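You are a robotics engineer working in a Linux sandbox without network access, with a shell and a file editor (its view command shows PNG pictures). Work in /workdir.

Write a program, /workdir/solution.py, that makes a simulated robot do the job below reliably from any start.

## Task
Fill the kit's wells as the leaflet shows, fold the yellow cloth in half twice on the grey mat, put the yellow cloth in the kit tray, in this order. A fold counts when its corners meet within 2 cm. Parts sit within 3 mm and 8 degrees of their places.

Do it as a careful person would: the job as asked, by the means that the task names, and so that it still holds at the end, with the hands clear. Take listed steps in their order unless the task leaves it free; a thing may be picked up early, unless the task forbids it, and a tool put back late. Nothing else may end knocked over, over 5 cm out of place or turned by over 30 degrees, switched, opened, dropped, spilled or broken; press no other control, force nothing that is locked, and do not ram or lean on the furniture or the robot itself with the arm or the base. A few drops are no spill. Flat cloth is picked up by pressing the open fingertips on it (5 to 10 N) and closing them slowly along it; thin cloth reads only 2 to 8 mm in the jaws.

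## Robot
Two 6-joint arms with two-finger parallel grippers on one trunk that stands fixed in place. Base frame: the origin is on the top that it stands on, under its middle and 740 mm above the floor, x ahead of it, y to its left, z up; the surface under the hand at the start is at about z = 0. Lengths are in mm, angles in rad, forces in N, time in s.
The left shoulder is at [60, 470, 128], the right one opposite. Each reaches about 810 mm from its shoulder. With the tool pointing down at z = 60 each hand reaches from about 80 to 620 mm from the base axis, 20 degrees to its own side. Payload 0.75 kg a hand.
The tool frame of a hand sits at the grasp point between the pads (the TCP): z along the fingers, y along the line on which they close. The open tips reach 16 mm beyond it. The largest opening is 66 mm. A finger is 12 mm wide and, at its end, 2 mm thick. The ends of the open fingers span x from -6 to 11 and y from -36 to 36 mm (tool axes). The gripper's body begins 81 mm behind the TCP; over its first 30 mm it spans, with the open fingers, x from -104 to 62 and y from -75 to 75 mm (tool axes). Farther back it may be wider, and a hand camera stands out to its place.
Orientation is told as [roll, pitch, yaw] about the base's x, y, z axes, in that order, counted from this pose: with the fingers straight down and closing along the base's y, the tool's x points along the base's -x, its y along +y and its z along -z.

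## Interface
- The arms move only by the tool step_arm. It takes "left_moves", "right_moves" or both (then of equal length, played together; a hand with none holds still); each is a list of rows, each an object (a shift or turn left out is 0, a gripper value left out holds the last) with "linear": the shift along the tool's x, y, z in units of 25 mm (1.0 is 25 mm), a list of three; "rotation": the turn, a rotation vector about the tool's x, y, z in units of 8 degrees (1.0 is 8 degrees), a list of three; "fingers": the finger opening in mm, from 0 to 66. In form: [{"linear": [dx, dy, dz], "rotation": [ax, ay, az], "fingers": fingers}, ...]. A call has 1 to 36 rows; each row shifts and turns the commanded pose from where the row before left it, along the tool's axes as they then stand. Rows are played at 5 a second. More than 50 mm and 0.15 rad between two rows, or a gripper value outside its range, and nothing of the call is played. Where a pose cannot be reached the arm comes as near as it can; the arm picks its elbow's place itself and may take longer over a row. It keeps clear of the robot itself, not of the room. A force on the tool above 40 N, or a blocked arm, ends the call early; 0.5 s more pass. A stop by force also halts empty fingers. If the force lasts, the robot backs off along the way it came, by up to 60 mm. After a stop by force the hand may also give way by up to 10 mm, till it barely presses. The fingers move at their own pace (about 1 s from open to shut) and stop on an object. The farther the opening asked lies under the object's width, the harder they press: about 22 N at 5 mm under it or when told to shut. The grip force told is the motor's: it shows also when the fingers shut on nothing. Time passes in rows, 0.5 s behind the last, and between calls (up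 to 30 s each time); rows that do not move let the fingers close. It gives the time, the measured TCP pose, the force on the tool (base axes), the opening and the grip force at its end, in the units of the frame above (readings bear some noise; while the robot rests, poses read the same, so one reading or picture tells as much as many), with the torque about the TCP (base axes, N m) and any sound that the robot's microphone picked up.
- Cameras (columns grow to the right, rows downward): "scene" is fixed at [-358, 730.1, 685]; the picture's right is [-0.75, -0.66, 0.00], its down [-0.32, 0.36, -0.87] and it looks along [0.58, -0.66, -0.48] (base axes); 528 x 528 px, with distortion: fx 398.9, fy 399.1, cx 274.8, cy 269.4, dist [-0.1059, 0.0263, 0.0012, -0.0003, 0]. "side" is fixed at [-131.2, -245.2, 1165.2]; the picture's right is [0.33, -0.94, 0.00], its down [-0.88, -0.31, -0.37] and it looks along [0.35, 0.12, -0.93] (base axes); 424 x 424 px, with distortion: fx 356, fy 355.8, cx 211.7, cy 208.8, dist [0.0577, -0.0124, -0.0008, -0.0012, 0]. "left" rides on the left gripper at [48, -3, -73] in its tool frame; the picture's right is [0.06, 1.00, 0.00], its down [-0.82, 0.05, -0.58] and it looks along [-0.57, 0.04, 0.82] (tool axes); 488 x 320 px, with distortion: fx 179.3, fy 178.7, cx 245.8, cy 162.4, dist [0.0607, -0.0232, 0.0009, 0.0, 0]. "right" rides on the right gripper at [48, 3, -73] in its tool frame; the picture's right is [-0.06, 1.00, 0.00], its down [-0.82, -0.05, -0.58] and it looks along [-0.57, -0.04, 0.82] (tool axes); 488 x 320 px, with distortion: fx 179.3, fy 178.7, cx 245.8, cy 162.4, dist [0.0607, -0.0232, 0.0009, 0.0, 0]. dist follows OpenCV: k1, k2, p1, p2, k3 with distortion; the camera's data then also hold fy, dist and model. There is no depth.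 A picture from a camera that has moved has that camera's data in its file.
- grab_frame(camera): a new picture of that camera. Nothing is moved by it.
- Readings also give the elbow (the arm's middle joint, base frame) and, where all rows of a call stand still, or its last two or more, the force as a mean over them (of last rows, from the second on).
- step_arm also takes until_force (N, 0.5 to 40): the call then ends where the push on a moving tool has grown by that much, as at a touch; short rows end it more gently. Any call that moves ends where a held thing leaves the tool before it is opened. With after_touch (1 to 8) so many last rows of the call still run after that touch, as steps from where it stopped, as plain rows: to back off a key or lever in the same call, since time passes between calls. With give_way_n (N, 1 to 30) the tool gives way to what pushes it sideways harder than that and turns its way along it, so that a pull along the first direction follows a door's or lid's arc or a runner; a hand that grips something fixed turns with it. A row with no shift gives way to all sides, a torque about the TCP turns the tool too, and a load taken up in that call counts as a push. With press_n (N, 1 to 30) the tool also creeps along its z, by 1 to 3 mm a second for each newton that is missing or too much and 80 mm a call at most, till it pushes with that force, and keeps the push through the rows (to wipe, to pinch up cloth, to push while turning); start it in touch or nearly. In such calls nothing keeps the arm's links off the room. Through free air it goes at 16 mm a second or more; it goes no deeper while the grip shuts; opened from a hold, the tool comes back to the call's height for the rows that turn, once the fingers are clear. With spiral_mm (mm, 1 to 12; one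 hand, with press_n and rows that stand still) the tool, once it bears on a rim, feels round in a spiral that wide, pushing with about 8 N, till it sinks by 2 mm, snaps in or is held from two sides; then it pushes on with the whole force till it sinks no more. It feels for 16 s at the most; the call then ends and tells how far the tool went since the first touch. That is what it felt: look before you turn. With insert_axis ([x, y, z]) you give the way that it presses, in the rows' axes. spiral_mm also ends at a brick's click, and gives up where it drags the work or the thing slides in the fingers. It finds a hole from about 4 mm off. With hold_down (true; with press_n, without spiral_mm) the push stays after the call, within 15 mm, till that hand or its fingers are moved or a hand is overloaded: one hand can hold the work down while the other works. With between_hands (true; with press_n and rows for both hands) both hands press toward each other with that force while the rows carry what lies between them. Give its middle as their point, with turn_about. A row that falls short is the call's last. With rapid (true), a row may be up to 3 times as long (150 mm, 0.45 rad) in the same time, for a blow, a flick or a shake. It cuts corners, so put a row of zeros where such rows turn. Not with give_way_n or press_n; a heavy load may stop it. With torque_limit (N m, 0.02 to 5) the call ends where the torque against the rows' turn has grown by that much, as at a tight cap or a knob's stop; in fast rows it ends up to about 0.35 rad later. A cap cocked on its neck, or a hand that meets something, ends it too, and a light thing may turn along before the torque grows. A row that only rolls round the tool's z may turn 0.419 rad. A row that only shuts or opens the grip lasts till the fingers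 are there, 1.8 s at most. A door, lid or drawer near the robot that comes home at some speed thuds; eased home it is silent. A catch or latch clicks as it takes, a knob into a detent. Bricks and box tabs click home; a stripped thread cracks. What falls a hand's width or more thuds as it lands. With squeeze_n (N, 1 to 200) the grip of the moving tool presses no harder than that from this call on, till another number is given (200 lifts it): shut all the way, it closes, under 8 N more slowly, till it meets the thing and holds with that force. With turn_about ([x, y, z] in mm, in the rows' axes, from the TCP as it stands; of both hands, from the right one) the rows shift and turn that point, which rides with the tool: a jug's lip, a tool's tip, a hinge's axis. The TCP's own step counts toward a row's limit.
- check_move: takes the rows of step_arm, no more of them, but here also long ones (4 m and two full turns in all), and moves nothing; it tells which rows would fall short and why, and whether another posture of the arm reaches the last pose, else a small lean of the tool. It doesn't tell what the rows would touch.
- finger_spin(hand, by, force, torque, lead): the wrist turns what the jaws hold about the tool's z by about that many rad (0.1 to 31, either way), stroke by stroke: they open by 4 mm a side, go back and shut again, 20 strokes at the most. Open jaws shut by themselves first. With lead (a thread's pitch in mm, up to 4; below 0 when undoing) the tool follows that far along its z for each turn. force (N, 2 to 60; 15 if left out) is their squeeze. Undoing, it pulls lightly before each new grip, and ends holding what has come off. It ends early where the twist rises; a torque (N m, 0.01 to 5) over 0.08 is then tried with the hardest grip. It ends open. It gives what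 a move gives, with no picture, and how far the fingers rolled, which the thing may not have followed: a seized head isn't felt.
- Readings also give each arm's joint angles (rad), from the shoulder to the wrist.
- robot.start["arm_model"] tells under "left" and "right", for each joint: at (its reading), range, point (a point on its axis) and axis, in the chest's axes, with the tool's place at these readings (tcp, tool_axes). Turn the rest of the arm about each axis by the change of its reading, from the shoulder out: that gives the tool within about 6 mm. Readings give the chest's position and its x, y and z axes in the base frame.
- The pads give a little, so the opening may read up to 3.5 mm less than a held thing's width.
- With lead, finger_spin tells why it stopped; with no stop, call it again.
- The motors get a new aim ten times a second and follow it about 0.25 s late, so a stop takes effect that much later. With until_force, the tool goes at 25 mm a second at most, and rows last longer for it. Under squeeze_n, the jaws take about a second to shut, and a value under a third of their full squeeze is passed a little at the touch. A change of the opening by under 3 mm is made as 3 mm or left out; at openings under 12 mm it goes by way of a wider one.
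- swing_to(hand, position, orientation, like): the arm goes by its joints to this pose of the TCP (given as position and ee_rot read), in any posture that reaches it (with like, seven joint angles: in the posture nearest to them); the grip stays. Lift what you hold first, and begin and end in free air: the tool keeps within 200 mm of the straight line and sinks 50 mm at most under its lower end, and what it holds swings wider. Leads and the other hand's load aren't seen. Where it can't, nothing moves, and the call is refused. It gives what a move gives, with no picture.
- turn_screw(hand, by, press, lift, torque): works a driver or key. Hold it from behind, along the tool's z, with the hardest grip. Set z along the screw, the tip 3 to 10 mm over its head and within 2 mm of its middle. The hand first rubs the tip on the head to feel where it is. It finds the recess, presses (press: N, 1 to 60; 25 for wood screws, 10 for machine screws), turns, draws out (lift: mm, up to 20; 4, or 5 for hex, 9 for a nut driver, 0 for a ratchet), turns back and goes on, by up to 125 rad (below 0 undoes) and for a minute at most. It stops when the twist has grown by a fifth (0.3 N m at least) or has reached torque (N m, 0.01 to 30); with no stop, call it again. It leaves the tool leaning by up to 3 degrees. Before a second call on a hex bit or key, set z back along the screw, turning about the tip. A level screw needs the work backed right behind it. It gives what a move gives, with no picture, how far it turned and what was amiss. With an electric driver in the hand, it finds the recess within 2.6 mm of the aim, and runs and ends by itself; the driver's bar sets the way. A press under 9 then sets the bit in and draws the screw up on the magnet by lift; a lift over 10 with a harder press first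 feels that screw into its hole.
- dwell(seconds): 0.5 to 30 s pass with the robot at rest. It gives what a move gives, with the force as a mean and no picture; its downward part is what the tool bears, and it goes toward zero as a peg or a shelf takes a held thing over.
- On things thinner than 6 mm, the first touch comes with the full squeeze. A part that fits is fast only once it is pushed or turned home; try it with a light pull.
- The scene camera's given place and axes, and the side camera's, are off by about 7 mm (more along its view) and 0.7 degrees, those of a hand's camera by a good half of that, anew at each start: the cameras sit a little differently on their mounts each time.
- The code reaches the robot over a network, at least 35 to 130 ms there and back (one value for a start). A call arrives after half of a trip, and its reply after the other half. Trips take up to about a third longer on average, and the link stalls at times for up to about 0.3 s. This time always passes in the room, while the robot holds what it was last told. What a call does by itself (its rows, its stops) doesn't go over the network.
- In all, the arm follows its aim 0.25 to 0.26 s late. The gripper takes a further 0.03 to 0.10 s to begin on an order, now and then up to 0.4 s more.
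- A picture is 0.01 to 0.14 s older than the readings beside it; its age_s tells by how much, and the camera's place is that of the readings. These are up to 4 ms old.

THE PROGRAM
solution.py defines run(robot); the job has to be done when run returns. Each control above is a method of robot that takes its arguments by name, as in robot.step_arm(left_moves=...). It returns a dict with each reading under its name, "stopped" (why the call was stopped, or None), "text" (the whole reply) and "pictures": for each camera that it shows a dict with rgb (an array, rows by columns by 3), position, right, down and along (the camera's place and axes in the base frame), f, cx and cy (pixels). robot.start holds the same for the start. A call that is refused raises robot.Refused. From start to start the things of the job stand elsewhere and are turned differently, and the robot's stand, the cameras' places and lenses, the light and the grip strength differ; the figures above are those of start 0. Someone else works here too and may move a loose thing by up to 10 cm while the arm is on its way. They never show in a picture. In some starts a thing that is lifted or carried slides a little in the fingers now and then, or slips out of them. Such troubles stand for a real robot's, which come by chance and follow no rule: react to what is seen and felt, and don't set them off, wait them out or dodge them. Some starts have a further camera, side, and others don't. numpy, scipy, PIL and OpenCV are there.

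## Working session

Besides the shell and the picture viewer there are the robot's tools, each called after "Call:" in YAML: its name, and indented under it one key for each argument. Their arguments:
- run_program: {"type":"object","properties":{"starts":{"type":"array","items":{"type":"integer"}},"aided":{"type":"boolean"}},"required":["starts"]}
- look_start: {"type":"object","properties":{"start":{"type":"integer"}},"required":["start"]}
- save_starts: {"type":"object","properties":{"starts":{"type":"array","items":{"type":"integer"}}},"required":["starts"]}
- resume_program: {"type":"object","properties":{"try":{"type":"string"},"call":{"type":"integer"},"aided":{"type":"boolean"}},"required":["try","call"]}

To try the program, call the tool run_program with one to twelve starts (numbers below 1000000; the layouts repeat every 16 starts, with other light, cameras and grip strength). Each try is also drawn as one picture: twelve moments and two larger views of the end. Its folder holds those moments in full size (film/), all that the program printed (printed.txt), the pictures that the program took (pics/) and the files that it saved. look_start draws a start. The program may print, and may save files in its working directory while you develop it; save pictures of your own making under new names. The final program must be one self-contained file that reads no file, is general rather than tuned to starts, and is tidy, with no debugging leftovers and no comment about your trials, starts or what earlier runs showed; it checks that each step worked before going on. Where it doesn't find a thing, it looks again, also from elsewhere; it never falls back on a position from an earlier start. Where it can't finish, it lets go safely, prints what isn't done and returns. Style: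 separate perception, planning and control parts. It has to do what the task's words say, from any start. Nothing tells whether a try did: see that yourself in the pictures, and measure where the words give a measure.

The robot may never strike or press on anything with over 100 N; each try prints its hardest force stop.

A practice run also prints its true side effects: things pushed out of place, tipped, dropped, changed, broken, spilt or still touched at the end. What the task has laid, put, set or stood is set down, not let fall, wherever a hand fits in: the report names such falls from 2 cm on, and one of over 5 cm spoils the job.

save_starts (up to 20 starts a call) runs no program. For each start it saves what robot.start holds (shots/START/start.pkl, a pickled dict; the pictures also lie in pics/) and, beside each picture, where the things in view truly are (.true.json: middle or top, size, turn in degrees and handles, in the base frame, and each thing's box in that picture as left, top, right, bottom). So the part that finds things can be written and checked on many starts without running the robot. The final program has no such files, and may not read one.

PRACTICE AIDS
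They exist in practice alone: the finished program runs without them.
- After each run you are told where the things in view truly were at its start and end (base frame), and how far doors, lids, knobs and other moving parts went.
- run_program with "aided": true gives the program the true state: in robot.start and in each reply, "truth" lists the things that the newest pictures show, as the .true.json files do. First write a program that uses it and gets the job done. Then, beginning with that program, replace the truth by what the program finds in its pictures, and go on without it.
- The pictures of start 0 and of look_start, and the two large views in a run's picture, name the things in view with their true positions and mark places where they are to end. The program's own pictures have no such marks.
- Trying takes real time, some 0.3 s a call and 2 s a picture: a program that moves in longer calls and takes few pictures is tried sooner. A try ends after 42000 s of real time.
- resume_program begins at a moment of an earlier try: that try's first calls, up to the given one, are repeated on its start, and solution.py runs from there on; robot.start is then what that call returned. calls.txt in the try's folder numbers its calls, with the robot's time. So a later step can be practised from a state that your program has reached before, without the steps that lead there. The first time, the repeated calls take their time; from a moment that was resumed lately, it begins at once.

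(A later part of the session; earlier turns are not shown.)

```bash
cd /workdir; grep -hE "LOOK peel" runs/04[01]_start*/log.txt | cut -c1-200; cat dev/post.py; wc -l /tmp/cal1.txt
```

```text
[360 484s] LOOK peel 4 [[150, 136, 4], [155, 128, 1], [117, 338, 3], [186, 425, 1]] [10, 112, 205, 213, 291, 299] 0.5 28.0 | seen 47 [146, 177, 222, 326] 27.8 35.7 not
[626 821s] LOOK peel 4 [[140, 170, 2], [144, 162, 1], [179, 348, 1], [193, 447, 1]] [9, 100, 182, 189, 282, 289] 0.44 46.0 | seen 42 [151, 154, 233, 299] 27.4 9.4 not
[427 619s] LOOK peel 4 [[221, 500, 2], [198, 222, 9], [209, 223, 1], [185, 301, 2]] [14, 80, 82, 202, 277, 279] 0.41 30.0 | seen 38 [113, 161, 239, 293] 40.4 17.5 not
[463 628s] LOOK peel 4 [[189, 443, 1], [153, 161, 2], [155, 156, 1], [150, 294, 2]] [5, 133, 138, 155, 285, 290] 0.42 32.0 | seen 39 [117, 156, 250, 295] 32.8 18.8 not
[325 427s] LOOK peel 4 [[230, 432, 3], [156, 154, 3], [156, 143, 1], [138, 299, 1]] [11, 146, 157, 162, 288, 299] 0.46 25.0 | seen 43 [99, 165, 272, 306] 31.6 51.1 not
[546 750s] LOOK peel 4 [[230, 501, 1], [181, 223, 3], [183, 211, 1], [156, 349, 1]] [12, 129, 141, 170, 283, 294] 0.44 22.0 | seen 41 [119, 160, 236, 300] 41.4 37.0 not
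[333 478s] LOOK peel 4 [[246, 508, 1], [173, 234, 2], [174, 228, 1], [161, 320, 1]] [6, 87, 93, 206, 284, 289] 0.4 28.0 | seen 37 [162, 171, 179, 316] 66.7 23.5 not
[640 904s] LOOK peel 4 [[226, 226, 10], [91, -23, 3], [89, -28, 1], [152, 15, 1]] [6, 72, 76, 224, 284, 289] 0.4 33.0 | seen 37 [122, 158, 222, 289] 41.9 14.4 not
[367 502s] LOOK peel 4 [[157, 167, 2], [165, 151, 1], [146, 284, 1], [208, 448, 1]] [17, 118, 134, 176, 286, 300] 0.4 44.0 | seen 38 [74, 167, 261, 304] 30.3 18.4 not
[375 508s] LOOK peel 4 [[200, 446, 1], [154, 175, 4], [159, 160, 1], [194, 306, 2]] [16, 136, 140, 150, 274, 288] 0.41 37.0 | seen 39 [150, 151, 209, 293] 29.1 8.6 not
[609 878s] LOOK peel 4 [[157, 183, 1], [159, 183, 5], [177, 190, 3], [165, 186, 5]] [4, 7, 9, 13, 19, 21] 0.27 19.0 | seen 26 [146, 154, 159, 163] 5.3 11.2 not
[407 565s] LOOK peel 4 [[13, -156, 15], [15, -154, 5], [16, -152, 6], [15, -151, 13]] [2, 6, 7, 9, 10, 10] 0.26 20.0 | seen 25 [144, 149, 152, 154] 1.7 3.3 not
[459 640s] LOOK peel 4 [[198, 216, 1], [83, -9, 4], [90, -38, 4], [206, -23, 1]] [30, 117, 124, 239, 252, 276] 0.41 30.0 | seen 38 [112, 166, 233, 280] 22.9 17.0 not
[353 486s] LOOK peel 4 [[135, 123, 1], [143, 127, 4], [145, 132, 6], [141, 126, 8]] [5, 6, 7, 9, 10, 14] 0.27 17.0 | seen 26 [146, 150, 156, 160] 1.6 5.7 not
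[407 568s] LOOK peel 4 [[146, 169, 2], [153, 158, 1], [174, 326, 1], [162, 369, 1]] [13, 45, 160, 169, 201, 211] 0.4 30.0 | seen 38 [139, 152, 223, 255] 12.3 9.5 not
[395 523s] LOOK peel 4 [[197, 443, 4], [154, 159, 2], [156, 154, 1], [156, 305, 1]] [5, 144, 146, 151, 287, 292] 0.42 30.0 | seen 39 [106, 157, 261, 297] 28.3 14.4 not
[472 620s] LOOK peel 4 [[206, 212, 1], [81, -12, 2], [79, -26, 1], [243, -35, 1]] [14, 163, 164, 250, 257, 270] 0.42 35.0 | seen 39 [126, 163, 236, 272] 16.0 16.9 not
[745 1027s] LOOK peel 4 [[231, 431, 1], [154, 169, 3], [154, 158, 1], [173, 312, 1]] [11, 133, 144, 155, 273, 284] 0.42 30.0 | seen 40 [109, 157, 263, 269] 7.4 19.4 not
[343 484s] LOOK peel 4 [[215, 428, 7], [252, 426, 1], [226, 428, 1], [223, 433, 4]] [7, 10, 13, 26, 30, 38] 0.22 37.0 | seen 20 [111, 129, 147, 154] 6.1 12.1 not
[367 515s] LOOK peel 4 [[278, 754, 16], [289, 686, 15], [284, 703, 27], [281, 708, 31]] [7, 21, 28, 48, 53, 69] 0.17 51.0 | seen 15 [96, 114, 126, 127] 13.6 12.7 not
[401 564s] LOOK peel 8 [[328, 1052, 1], [286, 906, 24], [269, 914, 20], [265, 909, 15]] [8, 19, 23, 151, 154, 157] 0.18 66.0 | seen 16 [14, 170, 174, 194] 56.0 18.2 not
[443 635s] LOOK peel 4 [[237, 518, 1], [270, 343, 19], [273, 336, 16], [270, 336, 1]] [8, 15, 19, 179, 185, 186] 0.24 58.0 | seen 21 [5, 189, 208, 250] 52.3 29.4 not
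[330 478s] LOOK peel 4 [[187, 431, 11], [163, 152, 2], [166, 140, 1], [138, 255, 2]] [12, 106, 118, 183, 280, 292] 0.42 33.0 | seen 38 [106, 163, 238, 295] 44.4 31.8 not
[415 556s] LOOK peel 4 [[257, 215, 1], [79, -10, 3], [80, -25, 1], [195, -37, 1]] [15, 116, 119, 260, 287, 298] 0.36 37.0 | seen 33 [51, 168, 275, 301] 36.9 20.5 not
[385 562s] LOOK peel 4 [[159, 173, 2], [166, 165, 1], [204, 280, 2], [237, 371, 2]] [11, 96, 116, 121, 213, 218] 0.38 41.0 | seen 35 [109, 157, 232, 251] 16.0 11.9 not
[683 995s] LOOK peel 4 [[65, -46, 3], [66, -48, 1], [147, 5, 1], [207, 201, 1]] [3, 96, 96, 206, 285, 286] 0.41 37.0 | seen 38 [95, 167, 264, 295] 35.6 16.6 not
[352 516s] LOOK peel 4 [[193, 450, 3], [149, 169, 5], [159, 178, 1], [153, 295, 2]] [14, 117, 126, 160, 274, 285] 0.41 29.0 | seen 39 [113, 151, 261, 294] 27.9 10.9 not
[336 502s] LOOK peel 4 [[241, 439, 2], [156, 166, 3], [156, 166, 1], [178, 301, 1]] [2, 137, 137, 152, 286, 286] 0.4 36.0 | seen 37 [97, 159, 259, 299] 35.5 12.0 not
[427 636s] LOOK peel 4 [[154, 183, 11], [175, 188, 1], [183, 282, 1], [209, 449, 1]] [24, 94, 104, 169, 263, 272] 0.38 40.0 | seen 36 [112, 164, 220, 301] 46.6 18.9 not
[361 539s] LOOK peel 4 [[181, 421, 1], [149, 171, 3], [152, 160, 1], [171, 317, 1]] [12, 104, 148, 158, 252, 262] 0.4 41.0 | seen 37 [96, 156, 270, 270] 8.5 17.5 not
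[302 436s] LOOK peel 4 [[227, 507, 2], [192, 219, 2], [199, 202, 1], [174, 309, 3]] [18, 92, 110, 206, 291, 307] 0.41 31.0 | seen 38 [113, 163, 249, 347] 76.0 27.9 not
[496 718s] LOOK peel 4 [[17, -177, 11], [22, -156, 5], [27, -150, 6], [25, -150, 11]] [5, 8, 9, 22, 28, 29] 0.27 26.0 | seen 26 [138, 153, 159, 168] 8.7 10.8 not
[526 765s] LOOK peel 4 [[225, 214, 1], [73, -31, 3], [75, -44, 1], [198, -18, 1]] [13, 126, 126, 234, 288, 298] 0.41 31.0 | seen 39 [131, 160, 234, 323] 48.5 15.4 not
[346 499s] LOOK peel 4 [[234, 229, 1], [84, -8, 4], [83, -14, 3], [174, 6, 2]] [6, 90, 92, 231, 281, 286] 0.41 37.0 | seen 37 [106, 166, 241, 289] 37.5 12.1 not
import sys; sys.path.insert(0,'/workdir/dev')
from orth import *
# post.py index cols half cell runs...: the index-th look of each run, contrast stretched
def one(run,k,half,cell):
    L,sc,vs=calibrated(run); off=L['keep']['off']; tag,a,b=L['keep']['looks'][k]
    t=L['calls'][b-1]['truth']['yellow cloth']; C=off(np.array(t['own_corners'])); mid=(C.min(0)+C.max(0))/4+off(np.array(t['centre']))/2
    im=top([v for v in vs if a<=v.index<b],mid,half,cell).astype(float); y=(im[...,0]+im[...,1])/2-im[...,2]>50
    lo,hi=np.percentile(im[y][:,1],[1,99.5]); g=np.clip((im[...,1]-lo)/(hi-lo),0,1)*215+40
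    im=np.where(y[...,None],g[...,None]*[1,1,.6],im*.35).astype(np.uint8).copy()
    for j,c in enumerate(C):
        p=((mid+half-c)[[1,0]]/cell).astype(int); cv2.circle(im,tuple(p),3,(255,0,0),1); cv2.putText(im,f'{j}:{c[2]:.0f}',tuple(p+[5,5]),0,0.36,(255,40,40),1)
    return im,f"{run[9:]}/{k} {t['lies_open']} t{t['top_z']:.0f}"
if __name__=='__main__':
    r=[one(x.split('/')[0],int(x.split('/')[1]) if '/' in x else int(sys.argv[1]),float(sys.argv[3]),float(sys.argv[4])) for x in sys.argv[5:]]
    sheet([x[0] for x in r],int(sys.argv[2]),labels=[x[1] for x in r])
30 /tmp/cal1.txt
```

```bash
cd /workdir; sed -n 1,60p dev/an.py; cat dev/peek2.py; grep -A14 "MOVE second fold" runs/041_start171/log.txt | cut -c1-260; grep -A14 "MOVE second fold" runs/040_start152/log.txt | cut -c1-260
```

```text
import sys,pickle,glob
sys.path.insert(0,'/workdir/dev')
import numpy as np, cv2
from prog import *
import prog as P
np.set_printoptions(precision=1,suppress=True,linewidth=200)
def load(run):
    f=open(glob.glob(f'/workdir/runs/{run}*/log.pkl')[0] if 'start' not in run else f'/workdir/runs/{run}/log.pkl','rb'); L=dict(calls=[])
    while True:
        try: x=pickle.load(f)
        except (EOFError,pickle.UnpicklingError): break
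        L.update(x) if 'keep' in x else L['calls'].append(x)
    if 'first' in L.get('keep',{}): L['calls'][0]=L['keep']['first']
    return L
def sheet(ims,cols,path='/tmp/s.png',scale=1,labels=None):
    ims=[np.clip(i,0,255).astype(np.uint8) for i in ims]
    ims=[np.dstack([i]*3) if i.ndim==2 else i for i in ims]
    if scale!=1: ims=[cv2.resize(i,None,fx=scale,fy=scale,interpolation=cv2.INTER_CUBIC if scale>1 else cv2.INTER_AREA) for i in ims]
    h=max(i.shape[0] for i in ims); w=max(i.shape[1] for i in ims); rows=-(-len(ims)//cols)
    S=np.zeros((rows*h,cols*w,3),np.uint8)
    for k,i in enumerate(ims):
        i=i.copy()
        if labels: cv2.putText(i,str(labels[k]),(3,14),0,0.45,(255,0,255),1)
        S[k//cols*h:k//cols*h+i.shape[0],k%cols*w:k%cols*w+i.shape[1]]=i
    cv2.imwrite(path,S[...,::-1])
def dots(im,px,col=(255,0,0),s=1,r=1):
    for p in np.reshape(px,(-1,2)):
        if abs(p).max()<5000: cv2.circle(im,tuple(int(round(v*16)) for v in ((p+.5)*s-.5)),int(r*16),col,-1,cv2.LINE_AA,4)
def big(v,s): return cv2.resize(np.clip(v.rgb,0,255).astype(np.uint8),None,fx=s,fy=s,interpolation=cv2.INTER_CUBIC)
def grabs(L,cam=None):
    return [(i,c) for i,c in enumerate(L['calls']) if c['name']=='grab_frame' and (cam is None or c['kw']['camera']==cam)]
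def rebuild(L,upto=None):
    """driver + hand views from a log"""
    class R: start=L['calls'][0]['reply']
    d=Driver(R()); views=[]; mounts={'left':[],'right':[]}
    for i,c in enumerate(L['calls'][:upto]):
        if c['name']=='grab_frame':
            cam=c['kw']['camera']; v=View(c['reply']['pictures'][cam]); v.index=i; v.truth=c['truth']
            if cam in d.hands:
                h=d.hands[cam]; v.hand=cam; v.gap=h.gap; mounts[cam].append(h.read.inverse()*v.read_pose); views.append(v)
        elif 'left_position' in c['reply']: d.take(c['reply'])
    for n,a in d.arms.items():
        if mounts[n]: a.mount=Pose(np.mean([m.p for m in mounts[n]],0),Rotation.from_matrix([m.R for m in mounts[n]]).mean().as_matrix())
    for v in views: a=d.arms[v.hand]; v.joints=a.read_joints(v.read_pose*a.mount.inverse())
    return d,views
def calibrated(run):
    """log, scene, all hand views with calibrated poses"""
    L=load(run); d,views=rebuild(L); arms=L['keep']['arms']
    for v in views:
        a=arms[v.hand]; v.joints=a.read_joints(v.read_pose*a.mount.inverse()); v.pose=a.true_pose(v.joints)*a.true_mount(); v.hide_fingers(a.true_mount())
    return L,L['keep']['scene'],views
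import sys,re; sys.path.insert(0,'/workdir/dev')
from an import *
# peek2.py pattern cols RUN...
ims=[];lab=[]
for run in sys.argv[3:]:
    L=load(run); seen=set()
    for tag,a,b in L['keep'].get('snaps',[]):
        if re.search(sys.argv[1],tag) and tag not in seen:
            seen.add(tag)
            for c in L['calls'][a:b]:
                if c['name']=='grab_frame' and c['kw']['camera']=='left':
                    im=np.asarray(c['reply']['pictures']['left']['rgb'])[40:220,125:365].astype(float)
                    ims.append(cv2.resize(np.clip(im*1.15,0,255),None,fx=2,fy=2,interpolation=cv2.INTER_CUBIC)); lab.append(f"{run[9:]} {tag}")
sheet(ims,int(sys.argv[2]),labels=lab)
[238 326s] MOVE second fold -86 {'left': (array([158.8, 153.3,   0.1]), array([   0.,    0., -100.]), array([   0.,    0., -100.])), 'right': (array([251.1,  83.8,   2.4]), array([-38.,  28., -88.]), array([-37.,  29., -88.]))}
[242 340s] bare 1148 0
[243 340s] bare 1857 0
[248 345s] touch r [ 2.4 -0.7  0.9]
[250 353s] pinched r 8N gap 4.8
[255 363s] pinched l -1N gap 4.2 r -2N gap 4.5
[257 363s] second fold pinch [[-96, -100, 4], [118, -82, 12], [121, -80, 4], [-100, -97, 2]] [[-1, -61, 14], [0, 57, 16]] [4.2, 4.5] 41.0
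[273 389s] RESULT second fold pairs [3, 13, 23, 25, 36, 38] C [[-91, -102, 6], [-110, -86, 1], [-121, -80, 2], [-92, -100, 4]] 26.0 | seen 26 [144, 145, 165, 168] 10.9 17.7 not
[273 389s] MOVE peel -5 {'left': (array([217.8, 134.8,   7.6]), array([   0.,    0., -100.]), array([   0.,    0., -100.]))}
[275 392s] bare 853 0
[278 396s] touch l [-0.3  0.1  0.5]
[278 396s] stands l [ 0.3 -0.1  0.5]
[279 398s] skim l z 7.7 gap 0.0
[282 404s] skim l z 5.7 gap 0.0
[285 418s] skim l z 5.0 gap 2.4
[325 474s] MOVE second fold -126 {'right': (array([273.8,  52. ,   1.9]), array([-32.,  15., -93.]), array([-28.,  22., -93.])), 'left': (array([168.4, 101.1,   1.9]), array([ 32., -15., -93.]), array([ 28., -22., -93.]))}
[329 489s] bare 1727 0
[330 489s] bare 1789 0
[337 496s] touch r [-0.7 -1.6  5.4]
[339 502s] pinched r 5N gap 1.9
[342 504s] tent [[-118, -85, 5], [116, -74, 12], [126, -72, 4], [-121, -87, 2]] [[-3, -58, 53], [-3, 58, 27]] [61.7, 1.9] 41.0
[347 508s] tent down [[-118, -85, 5], [117, -73, 12], [126, -72, 4], [-121, -87, 2]] [[2, -58, 15], [-3, 58, 28]] [61.7, 1.9] 42.0
[352 512s] tent sunk [[-116, -85, 5], [116, -72, 12], [126, -71, 4], [-119, -87, 2]] [[0, -58, 9], [-3, 58, 28]] [25.9, 1.9] 42.0
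[353 515s] pinched r 0N gap 1.9 l 4N gap 7.4
[355 515s] second fold pinch [[-104, -93, 5], [113, -73, 12], [126, -71, 4], [-106, -93, 2]] [[-3, -59, 8], [-4, 59, 28]] [7.4, 1.9] 42.0
[358 520s] second fold hang [[-251, -62, 47], [-210, -63, 37], [-230, -45, 10], [-243, -64, 41]] [[-231, -52, 154], [-188, 55, 164]] [6.7, 1.9] 179.0
[363 526s] second fold land [[-104, -91, 5], [-113, -78, 1], [-138, -68, 1], [-104, -91, 1]] [[1, -57, 10], [-1, 55, 10]] [7.4, 1.9] 33.0
[368 531s] second fold left [[-94, -97, 5], [-105, -83, 1], [-129, -75, 1], [-95, -96, 1]] [[16, -61, 78], [16, 55, 79]] [20.4, 14.9] 25.0
[377 543s] RESULT second fold pairs [4, 16, 18, 25, 40, 42] C [[-94, -97, 5], [-105, -83, 1], [-129, -75, 1], [-95, -96, 1]] 25.0 | seen 26 [143, 145, 169, 177] 12.9 22.8 not
[377 543s] MOVE peel -5 {'left': (array([221.2, 137.5,  13.3]), array([   0.,    0., -100.]), array([   0.,    0., -100.]))}
```

```bash
cd /workdir; cat dev/clasp_an.py; python3 dev/clasp_an.py 040 041 2>&1 | cut -c1-250
```

```text
import sys,re; sys.path.insert(0,'/workdir/dev')
from an import *
for run in sys.argv[1:]:
    L,sc,vs=calibrated(run); S=L['keep']['snaps']; off=L['keep']['off']; arm=L['keep']['arms']['right']
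    for n,i in enumerate([j for j,s in enumerate(S) if s[0]=='clasp down']):
        out=[]
        for tag,a,b in S[i:i+2]:
            v=[v for v in vs if a<=v.index<b and v.hand=='right'][0]; pose=arm.true_pose(v.joints); t=L['calls'][b-1]['truth']['yellow cloth']
            out.append((v,pose,off(np.array(t['own_corners'])),t['top_z']))
        v,pose,C,top=out[0]; ax=unit((pose(TIP)-C.mean(0))*[1,1,0]); ax=unit(pose.R[:,1]*[1,1,0])*np.sign(pose.R[:,1]@ax)
        f=placed(*pose(TIP)[:2],bearing(ax)); g=f.inverse()
        side=np.sign(pose.R[:,1]@ax)
        fin=lambda pose,gap,s: g(pose(TIP+s*side*gap/2*Y))
        # fold edge in the picture at height 10, at y=-25..25
        xs=np.arange(-15,30,.25); e=[]
        for y in (-20,20,40):
            pts=f(np.c_[xs,0*xs+y,0*xs+10]); val,seen=v.lookup(v.yellowness,v.project(pts)); k=np.flatnonzero((val>.45)&seen); e.append(xs[k[-1]] if len(k) else np.nan)
        i0,i1=fin(pose,v.gap,-1),fin(out[1][1],out[1][0].gap,-1); o0=fin(pose,v.gap,1)
        d=(g(out[1][2])-g(C))[:,0]
        print(run[9:],n,'BAD ' if np.ptp(d)>5 else 'good','edge-inner',np.array(e)-i0[0],'inner z',round(i0[2],1),'outer z',round(o0[2],1),'inner moved',i1-i0,'corners moved',d,'back',round(np.median(g(C)[:,0])-i0[0]),'top',top,out[1][3],'gap',out[1][0].gap)
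 0 BAD  edge-inner [26.6 25.4 25.4] inner z 4.8 outer z 4.4 inner moved [-1.5 -1.6  0.7] corners moved [ 6.2 -2.7 -3.1 -3.6] back -120 top 19.0 28.0 gap 3.8
```

```bash
cd /workdir; time python3 dev/clasp_an.py $(ls -d runs/04[01]_start* | xargs -n1 basename | grep -v -E "152|153|171|172") 2>&1 | cut -c1-250
```

```text
151 0 BAD  edge-inner [27.5 27.  26. ] inner z 4.3 outer z 4.2 inner moved [-1.4 -3.4  4.5] corners moved [-2.4 -2.4 -2.4  4. ] back -124 top 25.0 29.0 gap 3.0
151 1 good edge-inner [24.3 23.  22.8] inner z 5.8 outer z 5.7 inner moved [-2.  -1.   0.8] corners moved [-8.1 -8.1 -8.1 -9.4] back -119 top 19.0 29.0 gap 3.3
154 0 BAD  edge-inner [26.6 25.4 25.4] inner z 4.8 outer z 4.4 inner moved [-1.5 -1.6  0.7] corners moved [ 6.2 -2.7 -3.1 -3.6] back -120 top 19.0 28.0 gap 3.8
155 0 BAD  edge-inner [24.1 23.1 23.6] inner z 5.6 outer z 5.6 inner moved [-1.7 -1.9  1.4] corners moved [20.4 -3.4 -2.9 -3.9] back -124 top 15.0 35.0 gap 3.3
156 0 good edge-inner [23.8 22.3 22.3] inner z 3.7 outer z 3.6 inner moved [-2.5 -0.7  2. ] corners moved [-7.5 -8.4 -8.4 -7. ] back -123 top 18.0 24.0 gap 4.0
156 1 BAD  edge-inner [22.  20.5 21.5] inner z 4.9 outer z 5.0 inner moved [-3.9  0.4  1.3] corners moved [12.4 -4.1 -3.6 -2.7] back -123 top 17.0 35.0 gap 3.4
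157 0 good edge-inner [25.5 24.8 24.5] inner z 6.6 outer z 6.6 inner moved [-2.7 -0.6  1.1] corners moved [-6.7 -7.2 -7.2 -8.1] back -122 top 18.0 23.0 gap 4.5
158 0 good edge-inner [23.7 23.2 24. ] inner z 5.8 outer z 5.6 inner moved [-2.7 -2.3  1.9] corners moved [-5.9 -5.6 -5.1 -5.6] back -125 top 18.0 23.0 gap 4.0
159 0 good edge-inner [25.5 24.7 25.2] inner z 5.6 outer z 5.7 inner moved [-1.1 -1.6  1.2] corners moved [-6.4 -6.4 -6.9 -6.4] back -120 top 13.0 23.0 gap 3.6
159 1 good edge-inner [23.  21.2 22.7] inner z 6.5 outer z 6.3 inner moved [-2.5 -1.2 -0.1] corners moved [-4.5 -4.5 -4.9 -4.5] back -122 top 14.0 23.0 gap 4.4
159 2 good edge-inner [23.6 22.9 23.1] inner z 6.4 outer z 6.2 inner moved [-0.7 -0.2  1. ] corners moved [-4.5 -6.1 -4.8 -4.5] back -123 top 18.0 24.0 gap 3.6
159 3 good edge-inner [22.5 21.5 22.7] inner z 5.2 outer z 5.0 inner moved [-2.1 -0.5  1.9] corners moved [-3.5 -3.5 -3.5 -4. ] back -122 top 17.0 26.0 gap 4.0
160 0 good edge-inner [26.2 26.  25. ] inner z 6.1 outer z 5.9 inner moved [-2.  -1.9  1.4] corners moved [-7.2 -8.6 -8.6 -8.6] back -120 top 15.0 26.0 gap 3.6
160 1 good edge-inner [23.2 23.5 23.7] inner z 5.7 outer z 5.5 inner moved [-3.1 -0.3  0.6] corners moved [ -9.3 -10.6  -7.9  -8.8] back -120 top 17.0 25.0 gap 4.4
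160 2 good edge-inner [22.7 21.7 22.2] inner z 5.1 outer z 4.9 inner moved [-1.9 -1.5  1.7] corners moved [-6.2 -6.2 -6.2 -5.3] back -121 top 17.0 23.0 gap 3.6
161 0 good edge-inner [25.2 24.7 25. ] inner z 4.7 outer z 4.6 inner moved [-1.2  0.4  1.4] corners moved [ -9.8  -9.8 -10.6  -9.8] back -118 top 27.0 30.0 gap 3.6
162 0 good edge-inner [26.6 26.8 26.6] inner z 6.6 outer z 6.3 inner moved [-1.  -3.5  0.4] corners moved [-8.9 -9.8 -9.3 -8.4] back -123 top 17.0 22.0 gap 4.1
162 1 good edge-inner [24.  23.3 24. ] inner z 4.8 outer z 4.8 inner moved [-2.9  0.1  3.4] corners moved [-6.3 -6.3 -6.3 -6.3] back -123 top 15.0 20.0 gap 3.7
162 2 BAD  edge-inner [23.8 24.3 23.8] inner z 5.9 outer z 5.8 inner moved [-2.5 -2.1  0.1] corners moved [16.6 -3.8 -4.7 -3.8] back -120 top 22.0 36.0 gap 5.3
163 0 good edge-inner [20.  19.  17.5] inner z 4.4 outer z 4.7 inner moved [-0.8  0.   6.8] corners moved [1.8 1.  1.4 1. ] back -127 top 31.0 27.0 gap 3.4
164 0 good edge-inner [19.7 18.4 17.9] inner z 4.9 outer z 4.9 inner moved [-3.2  0.4 -0.3] corners moved [2.2 0.  0.  0.9] back -133 top 26.0 26.0 gap 37.9
164 1 good edge-inner [24.4 23.4 22.2] inner z 4.6 outer z 4.5 inner moved [-7.4 -0.9 -2. ] corners moved [3.8 0.  0.  0. ] back -129 top 26.0 26.0 gap 37.6
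164 2 good edge-inner [31.3 31.  30. ] inner z 2.6 outer z 2.5 inner moved [ 0.1 -1.4  0.3] corners moved [-1.5 -3.9 -4.4 -4.4] back -120 top 26.0 29.0 gap 4.0
165 0 good edge-inner [18.7 15.4 16.2] inner z 3.9 outer z 4.3 inner moved [-3.   0.1  4.9] corners moved [-4.2 -3.7 -3.7 -3.4] back -126 top 20.0 21.0 gap 3.6
165 1 good edge-inner [20.  18.8 19. ] inner z 5.8 outer z 5.9 inner moved [-0.9 -1.6 -0.2] corners moved [-1.3 -0.4 -0.9 -0.4] back -128 top 14.0 24.0 gap 3.8
166 0 good edge-inner [19.2 20.4 18.2] inner z 4.6 outer z 4.5 inner moved [-4.3 -2.1  0.1] corners moved [-0.9 -0.9 -0.9  3.7] back -132 top 33.0 34.0 gap 37.8
166 1 good edge-inner [25.1 25.6 23.4] inner z 4.8 outer z 4.6 inner moved [-8.3  0.1 -2.2] corners moved [0.  0.  1.3 1.3] back -128 top 34.0 34.0 gap 37.8
166 2 good edge-inner [33.1 33.6 32.6] inner z 2.6 outer z 2.5 inner moved [-1.1 -1.  -0.1] corners moved [-7.6 -7.1 -7.6 -3.6] back -120 top 34.0 33.0 gap 4.4
166 3 good edge-inner [20.6 20.1 19.4] inner z 5.9 outer z 5.9 inner moved [-2.3 -0.7 -1.3] corners moved [0.  0.  0.  1.9] back -128 top 23.0 23.0 gap 38.0
166 4 good edge-inner [24.2 23.7 22.7] inner z 4.6 outer z 4.6 inner moved [-5.7  1.7 -1.9] corners moved [1.4 2.2 3.  3.6] back -124 top 23.0 24.0 gap 38.0
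166 5 good edge-inner [31.  30.7 30. ] inner z 2.7 outer z 2.6 inner moved [ 0.4 -2.6  1.4] corners moved [ 0.3 -0.5 -0.5  1.7] back -117 top 24.0 27.0 gap 3.6
166 6 BAD  edge-inner [16.6 16.6 15.1] inner z 5.3 outer z 5.3 inner moved [ 0.4 -0.8  1.1] corners moved [-6.8 -6.  -6.   3.2] back -130 top 30.0 36.0 gap 2.1
167 0 good edge-inner [14.9 14.1 13.6] inner z 5.9 outer z 5.9 inner moved [-1.9 -2.1  2.3] corners moved [ 0.6 -0.9 -0.9 -0.9] back -134 top 18.0 18.0 gap 5.5
167 1 good edge-inner [14.4 13.1 12.6] inner z 5.2 outer z 5.1 inner moved [-3.7 -1.6  1. ] corners moved [1.7 2.2 2.2 2.2] back -135 top 19.0 20.0 gap 5.3
167 2 good edge-inner [14.3 12.5 12.5] inner z 5.4 outer z 5.3 inner moved [-3.5 -1.2  1.2] corners moved [2.7 1.8 2.7 2.7] back -133 top 19.0 18.0 gap 5.3
168 0 good edge-inner [18.8 15.3 16.3] inner z 3.8 outer z 3.8 inner moved [-3.3 -1.1  4.2] corners moved [-2.5 -2.5 -2.2 -2.5] back -126 top 18.0 21.0 gap 4.6
168 1 good edge-inner [18.8 18.5 18.3] inner z 5.0 outer z 5.1 inner moved [-3.7 -1.8  0.7] corners moved [-5.8 -5.4 -4.5 -4.9] back -130 top 16.0 22.0 gap 5.4
168 2 good edge-inner [18.  16.2 18. ] inner z 6.0 outer z 5.9 inner moved [-1.3  1.1  0.1] corners moved [-1.3 -3.1 -3.1 -2.7] back -129 top 16.0 24.0 gap 3.8
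169 0 good edge-inner [18.1 17.8 18.3] inner z 4.2 outer z 4.1 inner moved [-1.3 -3.3  4.1] corners moved [-2.2 -2.2 -1.4 -1.7] back -120 top 25.0 23.0 gap 3.4
170 0 good edge-inner [15.3 13.6 13.8] inner z 6.9 outer z 6.9 inner moved [-2.5 -0.5  2.2] corners moved [ 0.5 -1.7 -1.7  0.5] back -130 top 18.0 23.0 gap 4.4
170 1 good edge-inner [15.6 14.3 13.8] inner z 6.1 outer z 5.8 inner moved [-2.5 -1.3  1.4] corners moved [-0.4 -1.7 -1.2 -0.4] back -131 top 20.0 22.0 gap 4.9
170 2 good edge-inner [13.2 12.7 12.5] inner z 6.0 outer z 5.9 inner moved [-3.5 -0.9  0.6] corners moved [3.5 2.2 2.6 3.1] back -135 top 15.0 21.0 gap 4.9
173 0 good edge-inner [12.3 12.8 12. ] inner z 6.4 outer z 6.2 inner moved [-3.5  0.2  3.9] corners moved [ 1.  -3.6 -3.1 -2.2] back -136 top 17.0 21.0 gap 3.8
173 1 good edge-inner [16.  14.8 15.3] inner z 5.5 outer z 5.5 inner moved [-4.2  0.4 -0.6] corners moved [ 2.8  0.  -0.9  0. ] back -136 top 16.0 19.0 gap 37.9
173 2 good edge-inner [20.2 19.9 19.4] inner z 4.9 outer z 5.0 inner moved [-11.9  -1.2  -1.3] corners moved [-1.6 -3.2 -1.9 -2.8] back -131 top 19.0 20.0 gap 37.8
173 3 good edge-inner [28.6 28.4 29.1] inner z 3.6 outer z 3.3 inner moved [-2.1  0.   0.2] corners moved [-2.5 -3.2 -4.4 -3.5] back -124 top 20.0 26.0 gap 3.4
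174 0 good edge-inner [20.7 19.5 19.5] inner z 4.9 outer z 4.8 inner moved [-2.5 -0.9  1.7] corners moved [-6.7 -7.5 -7.5 -6.1] back -124 top 21.0 27.0 gap 3.4
174 1 good edge-inner [19.8 18.8 18.1] inner z 5.0 outer z 5.0 inner moved [-2.  -1.6  2.1] corners moved [-3.1 -2.6 -2.2 -3.1] back -128 top 15.0 25.0 gap 3.4
174 2 good edge-inner [20.1 19.3 19.3] inner z 5.5 outer z 5.4 inner moved [-2.5 -0.6  2.4] corners moved [0.  0.5 0.  0. ] back -127 top 16.0 23.0 gap 3.4
174 3 good edge-inner [19.7 19.5 19.5] inner z 6.3 outer z 6.1 inner moved [-2.5 -2.4  0.7] corners moved [ 0.9  0.   0.  -0.5] back -127 top 15.0 21.0 gap 3.6
real	0m19.294s
user	0m10.435s
sys	0m2.612s
```

```bash
cd /workdir; for v in 033 034 035 037 038 039 040; do echo "== $v"; grep -n -A16 "def stows\|def clasps" old/$v/55_cloth_plans.py | grep -E "point|Stop\(|for |moves\(" | cut -c1-200; grep -n "STOW_GAP =\|STOW_GAP," old/$v/55_cloth_plans.py | head -1; done; grep -hE "RESULT (second|stow)" runs/03[489]_start*/log.txt | sed -E 's/ C \[\[.*\]\]//' | cut -c1-120
```

```text
== 033
== 034
== 035
== 037
376-        way = [Stop(gate([x, 0, z]), -gate.R[:, 0]) for x, z in ((-25, 53), (40, 58))]
377-        way += [Stop(tray(point), tray.R @ heading(turn * DEG), level=point[2] < 40) for point, turn in
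379-        for deeper, height, force in ((0, 5.5, 0), (8, 0, 7), (8, 0, 9)):
380-            point = edge([edge.inverse()(back)[0] + 124 + (STOW_GAP - deeper) / 2, 0, height])
381-            stops = [Stop(point, -edge.R[:, 0]), Stop(point + edge.R @ [5, 0, 25], -edge.R[:, 0])] + way
382-            yield from self.moves("stow", {"right": stops}, at_height(tray(-32 * X), 0), STOW_GAP + deeper, force)
137:SPREAD_GAP, FOLD_GAP, RIDGE_GAP, STOW_GAP = 42, 44, 38, 38
== 038
384-        way = [Stop(gate([x, 0, z]), -gate.R[:, 0]) for x, z in ((-25, 53), (40, 58))]
385-        way += [Stop(tray(point), tray.R @ heading(turn * DEG), level=point[2] < 40) for point, turn in
387-        for deeper, height, force in ((0, 5.5, 0), (8, 0, 7), (8, 0, 9)):
388-            point = edge([edge.inverse()(back)[0] + 124 + (STOW_GAP - deeper) / 2, 0, height])
389-            stops = [Stop(point, -edge.R[:, 0]), Stop(point + edge.R @ [5, 0, 25], -edge.R[:, 0])] + way
390-            yield from self.moves("stow", {"right": stops}, at_height(tray(-32 * X), 0), STOW_GAP + deeper, force)
137:SPREAD_GAP, FOLD_GAP, ARCH_GAP, STOW_GAP = 42, 44, 62, 38
== 039
384-        way = [Stop(gate([x, 0, z]), -gate.R[:, 0]) for x, z in ((-25, 53), (40, 58))]
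385-        way += [Stop(tray(point), tray.R @ heading(turn * DEG), level=point[2] < 40) for point, turn in
387-        for deeper, height, force in ((0, 5.5, 0), (8, 0, 7), (8, 0, 9)):
388-            point = edge([edge.inverse()(back)[0] + 124 + (STOW_GAP - deeper) / 2, 0, height])
389-            stops = [Stop(point, -edge.R[:, 0]), Stop(point + edge.R @ [5, 0, 25], -edge.R[:, 0])] + way
390-            yield from self.moves("stow", {"right": stops}, at_height(tray(-32 * X), 0), STOW_GAP + deeper, force)
137:SPREAD_GAP, FOLD_GAP, ARCH_GAP, STOW_GAP = 42, 44, 62, 38
== 040
410-        for deeper, height, force in ((0, 5, 0), (8, 0, 7), (8, 0, 9)):
411-            point = edge([edge.inverse()(back)[0] + 124 + (STOW_GAP - deeper) / 2, 0, height])
412-            stops = [Stop(point, -edge.R[:, 0]), Stop(point + edge.R @ [5, 0, 25], -edge.R[:, 0])] + way
413-            yield from self.moves(kind, {"right": stops}, middle, STOW_GAP + deeper, force)
418-        way = [Stop(place([x, 0, z]), -place.R[:, 0], 12 * DEG, level=z < 20) for x, z in ((-20, 28), (0, 10))]
424-        way = [Stop(gate([x, 0, z]), -gate.R[:, 0]) for x, z in ((-25, 53), (40, 58))]
425-        way += [Stop(tray(point), tray.R @ heading(turn * DEG), level=point[2] < 40) for point, turn in
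434-    for x, y in np.array([(-0.45, 0.95), (0.45, 0.3), (-0.45, -0.3), (0.45, -0.95)]) * [spread, toward * spread]:
437-                   for back in (0, 40, -40, 80, -80, 120, 170, 230, 300) for height in (330, 290))
138:SPREAD_GAP, FOLD_GAP, ARCH_GAP, STOW_GAP = 42, 44, 62, 38
[299 447s] RESULT second fold pairs [4, 10, 10, 11, 19, 20] 20.0 | seen 25 [146, 151, 151, 155] 2.2 6.2 ok
[329 487s] RESULT stow pairs [3, 8, 10, 10, 10, 10] 22.0 | seen 24 [144, 146, 150, 151] 3.3 3.2 ok
[312 438s] RESULT second fold pairs [2, 6, 10, 11, 16, 16] 19.0 | seen 25 [149, 152, 152, 155] 1.6 6.7 ok
[338 472s] RESULT stow pairs [2, 8, 10, 42, 44, 51] 26.0 | seen 26 [141, 147, 169, 171] 10.1 19.4 not
[260 357s] RESULT second fold pairs [8, 9, 10, 23, 25, 29] 20.0 | seen 25 [148, 151, 151, 156] 2.0 5.4 ok
[288 393s] RESULT stow pairs [2, 9, 10, 35, 35, 41] 25.0 | seen 25 [142, 142, 162, 167] 8.3 14.8 not
[344 540s] RESULT second fold pairs [6, 20, 24, 40, 47, 48] 29.0 | seen 25 [145, 148, 151, 161] 3.2 10.4 ok
[371 576s] RESULT stow pairs [6, 20, 20, 44, 63, 63] 31.0 | seen 27 [142, 146, 156, 184] 15.1 16.0 not
[346 524s] RESULT second fold pairs [4, 5, 8, 31, 31, 32] 16.0 | seen 25 [146, 151, 151, 151] 2.1 3.1 ok
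[371 556s] RESULT stow pairs [2, 5, 6, 7, 9, 9] 18.0 | seen 24 [146, 146, 150, 150] 2.1 2.3 ok
[305 458s] RESULT second fold pairs [4, 6, 8, 11, 15, 18] 20.0 | seen 25 [149, 149, 150, 151] 2.2 2.9 ok
[333 494s] RESULT stow pairs [5, 6, 6, 7, 11, 11] 16.0 | seen 24 [145, 146, 150, 151] 2.7 2.4 ok
[333 473s] RESULT second fold pairs [5, 18, 20, 29, 40, 40] 34.0 | seen 25 [143, 149, 150, 166] 4.9 8.9 ok
[361 508s] RESULT stow pairs [4, 16, 17, 38, 53, 54] 29.0 | seen 26 [140, 148, 164, 177] 11.5 15.1 not
[249 366s] RESULT second fold pairs [5, 23, 24, 54, 57, 60] 28.0 | seen 26 [146, 150, 154, 164] 4.2 13.7 ok
[276 401s] RESULT stow pairs [6, 7, 9, 38, 42, 43] 24.0 | seen 26 [138, 144, 167, 172] 10.5 22.1 not
[336 476s] RESULT second fold pairs [3, 3, 5, 12, 12, 12] 16.0 | seen 25 [147, 151, 152, 153] 2.4 3.0 ok
[366 516s] RESULT stow pairs [4, 4, 6, 14, 16, 16] 24.0 | seen 24 [144, 146, 150, 152] 4.1 6.9 ok
[267 390s] RESULT second fold pairs [11, 11, 14, 16, 17, 21] 21.0 | seen 26 [144, 153, 159, 159] 4.7 10.3 ok
[294 426s] RESULT stow pairs [6, 13, 15, 27, 28, 30] 38.0 | seen 24 [143, 143, 154, 157] 5.1 6.6 ok
[322 492s] RESULT second fold pairs [3, 5, 6, 11, 16, 17] 18.0 | seen 25 [148, 152, 152, 155] 1.7 4.9 ok
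[349 528s] RESULT stow pairs [4, 9, 13, 21, 26, 30] 36.0 | seen 24 [142, 143, 147, 162] 5.2 4.8 ok
[283 420s] RESULT second fold pairs [3, 7, 13, 14, 19, 19] 27.0 | seen 26 [147, 151, 151, 163] 3.8 8.6 ok
[310 455s] RESULT stow pairs [2, 5, 8, 35, 37, 41] 24.0 | seen 26 [141, 146, 162, 165] 7.6 14.9 ok
[268 380s] RESULT second fold pairs [8, 15, 18, 29, 39, 41] 26.0 | seen 25 [145, 150, 153, 159] 4.1 6.9 ok
[293 411s] RESULT stow pairs [6, 6, 9, 30, 30, 31] 36.0 | seen 25 [142, 144, 160, 161] 7.2 11.1 ok
[274 402s] RESULT second fold pairs [7, 8, 12, 12, 15, 17] 18.0 | seen 25 [146, 150, 151, 154] 2.9 3.5 ok
[298 434s] RESULT stow pairs [4, 5, 9, 9, 13, 13] 18.0 | seen 24 [145, 146, 147, 148] 1.3 2.6 ok
[274 401s] RESULT second fold pairs [3, 7, 7, 13, 16, 18] 19.0 | seen 24 [144, 149, 150, 151] 4.3 3.9 ok
[301 434s] RESULT stow pairs [3, 4, 6, 7, 9, 9] 18.0 | seen 24 [146, 146, 147, 149] 1.8 2.7 ok
[322 456s] RESULT second fold pairs [7, 7, 7, 10, 11, 16] 18.0 | seen 25 [145, 152, 153, 153] 2.1 3.0 ok
[350 491s] RESULT stow pairs [3, 5, 6, 6, 6, 7] 19.0 | seen 24 [145, 146, 147, 150] 1.4 1.7 ok
[283 412s] RESULT second fold pairs [7, 7, 9, 12, 18, 19] 20.0 | seen 25 [150, 151, 151, 156] 2.0 3.7 ok
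[311 447s] RESULT stow pairs [5, 7, 8, 9, 11, 12] 26.0 | seen 25 [145, 149, 149, 154] 3.2 2.9 ok
[240 346s] RESULT second fold pairs [2, 6, 6, 10, 13, 14] 19.0 | seen 25 [148, 150, 150, 153] 2.3 2.4 ok
[268 382s] RESULT stow pairs [5, 5, 6, 6, 7, 9] 17.0 | seen 24 [146, 146, 150, 152] 2.3 2.5 ok
[330 468s] RESULT second fold pairs [5, 11, 11, 12, 21, 21] 25.0 | seen 27 [148, 153, 160, 162] 4.1 11.4 ok
[354 500s] RESULT stow pairs [3, 4, 7, 35, 37, 39] 23.0 | seen 26 [141, 147, 163, 170] 8.4 19.5 not
[286 415s] RESULT second fold pairs [3, 7, 10, 11, 18, 20] 18.0 | seen 26 [150, 151, 152, 157] 1.5 6.6 ok
[312 448s] RESULT stow pairs [3, 6, 8, 8, 13, 14] 19.0 | seen 25 [145, 149, 151, 158] 3.3 4.5 ok
```

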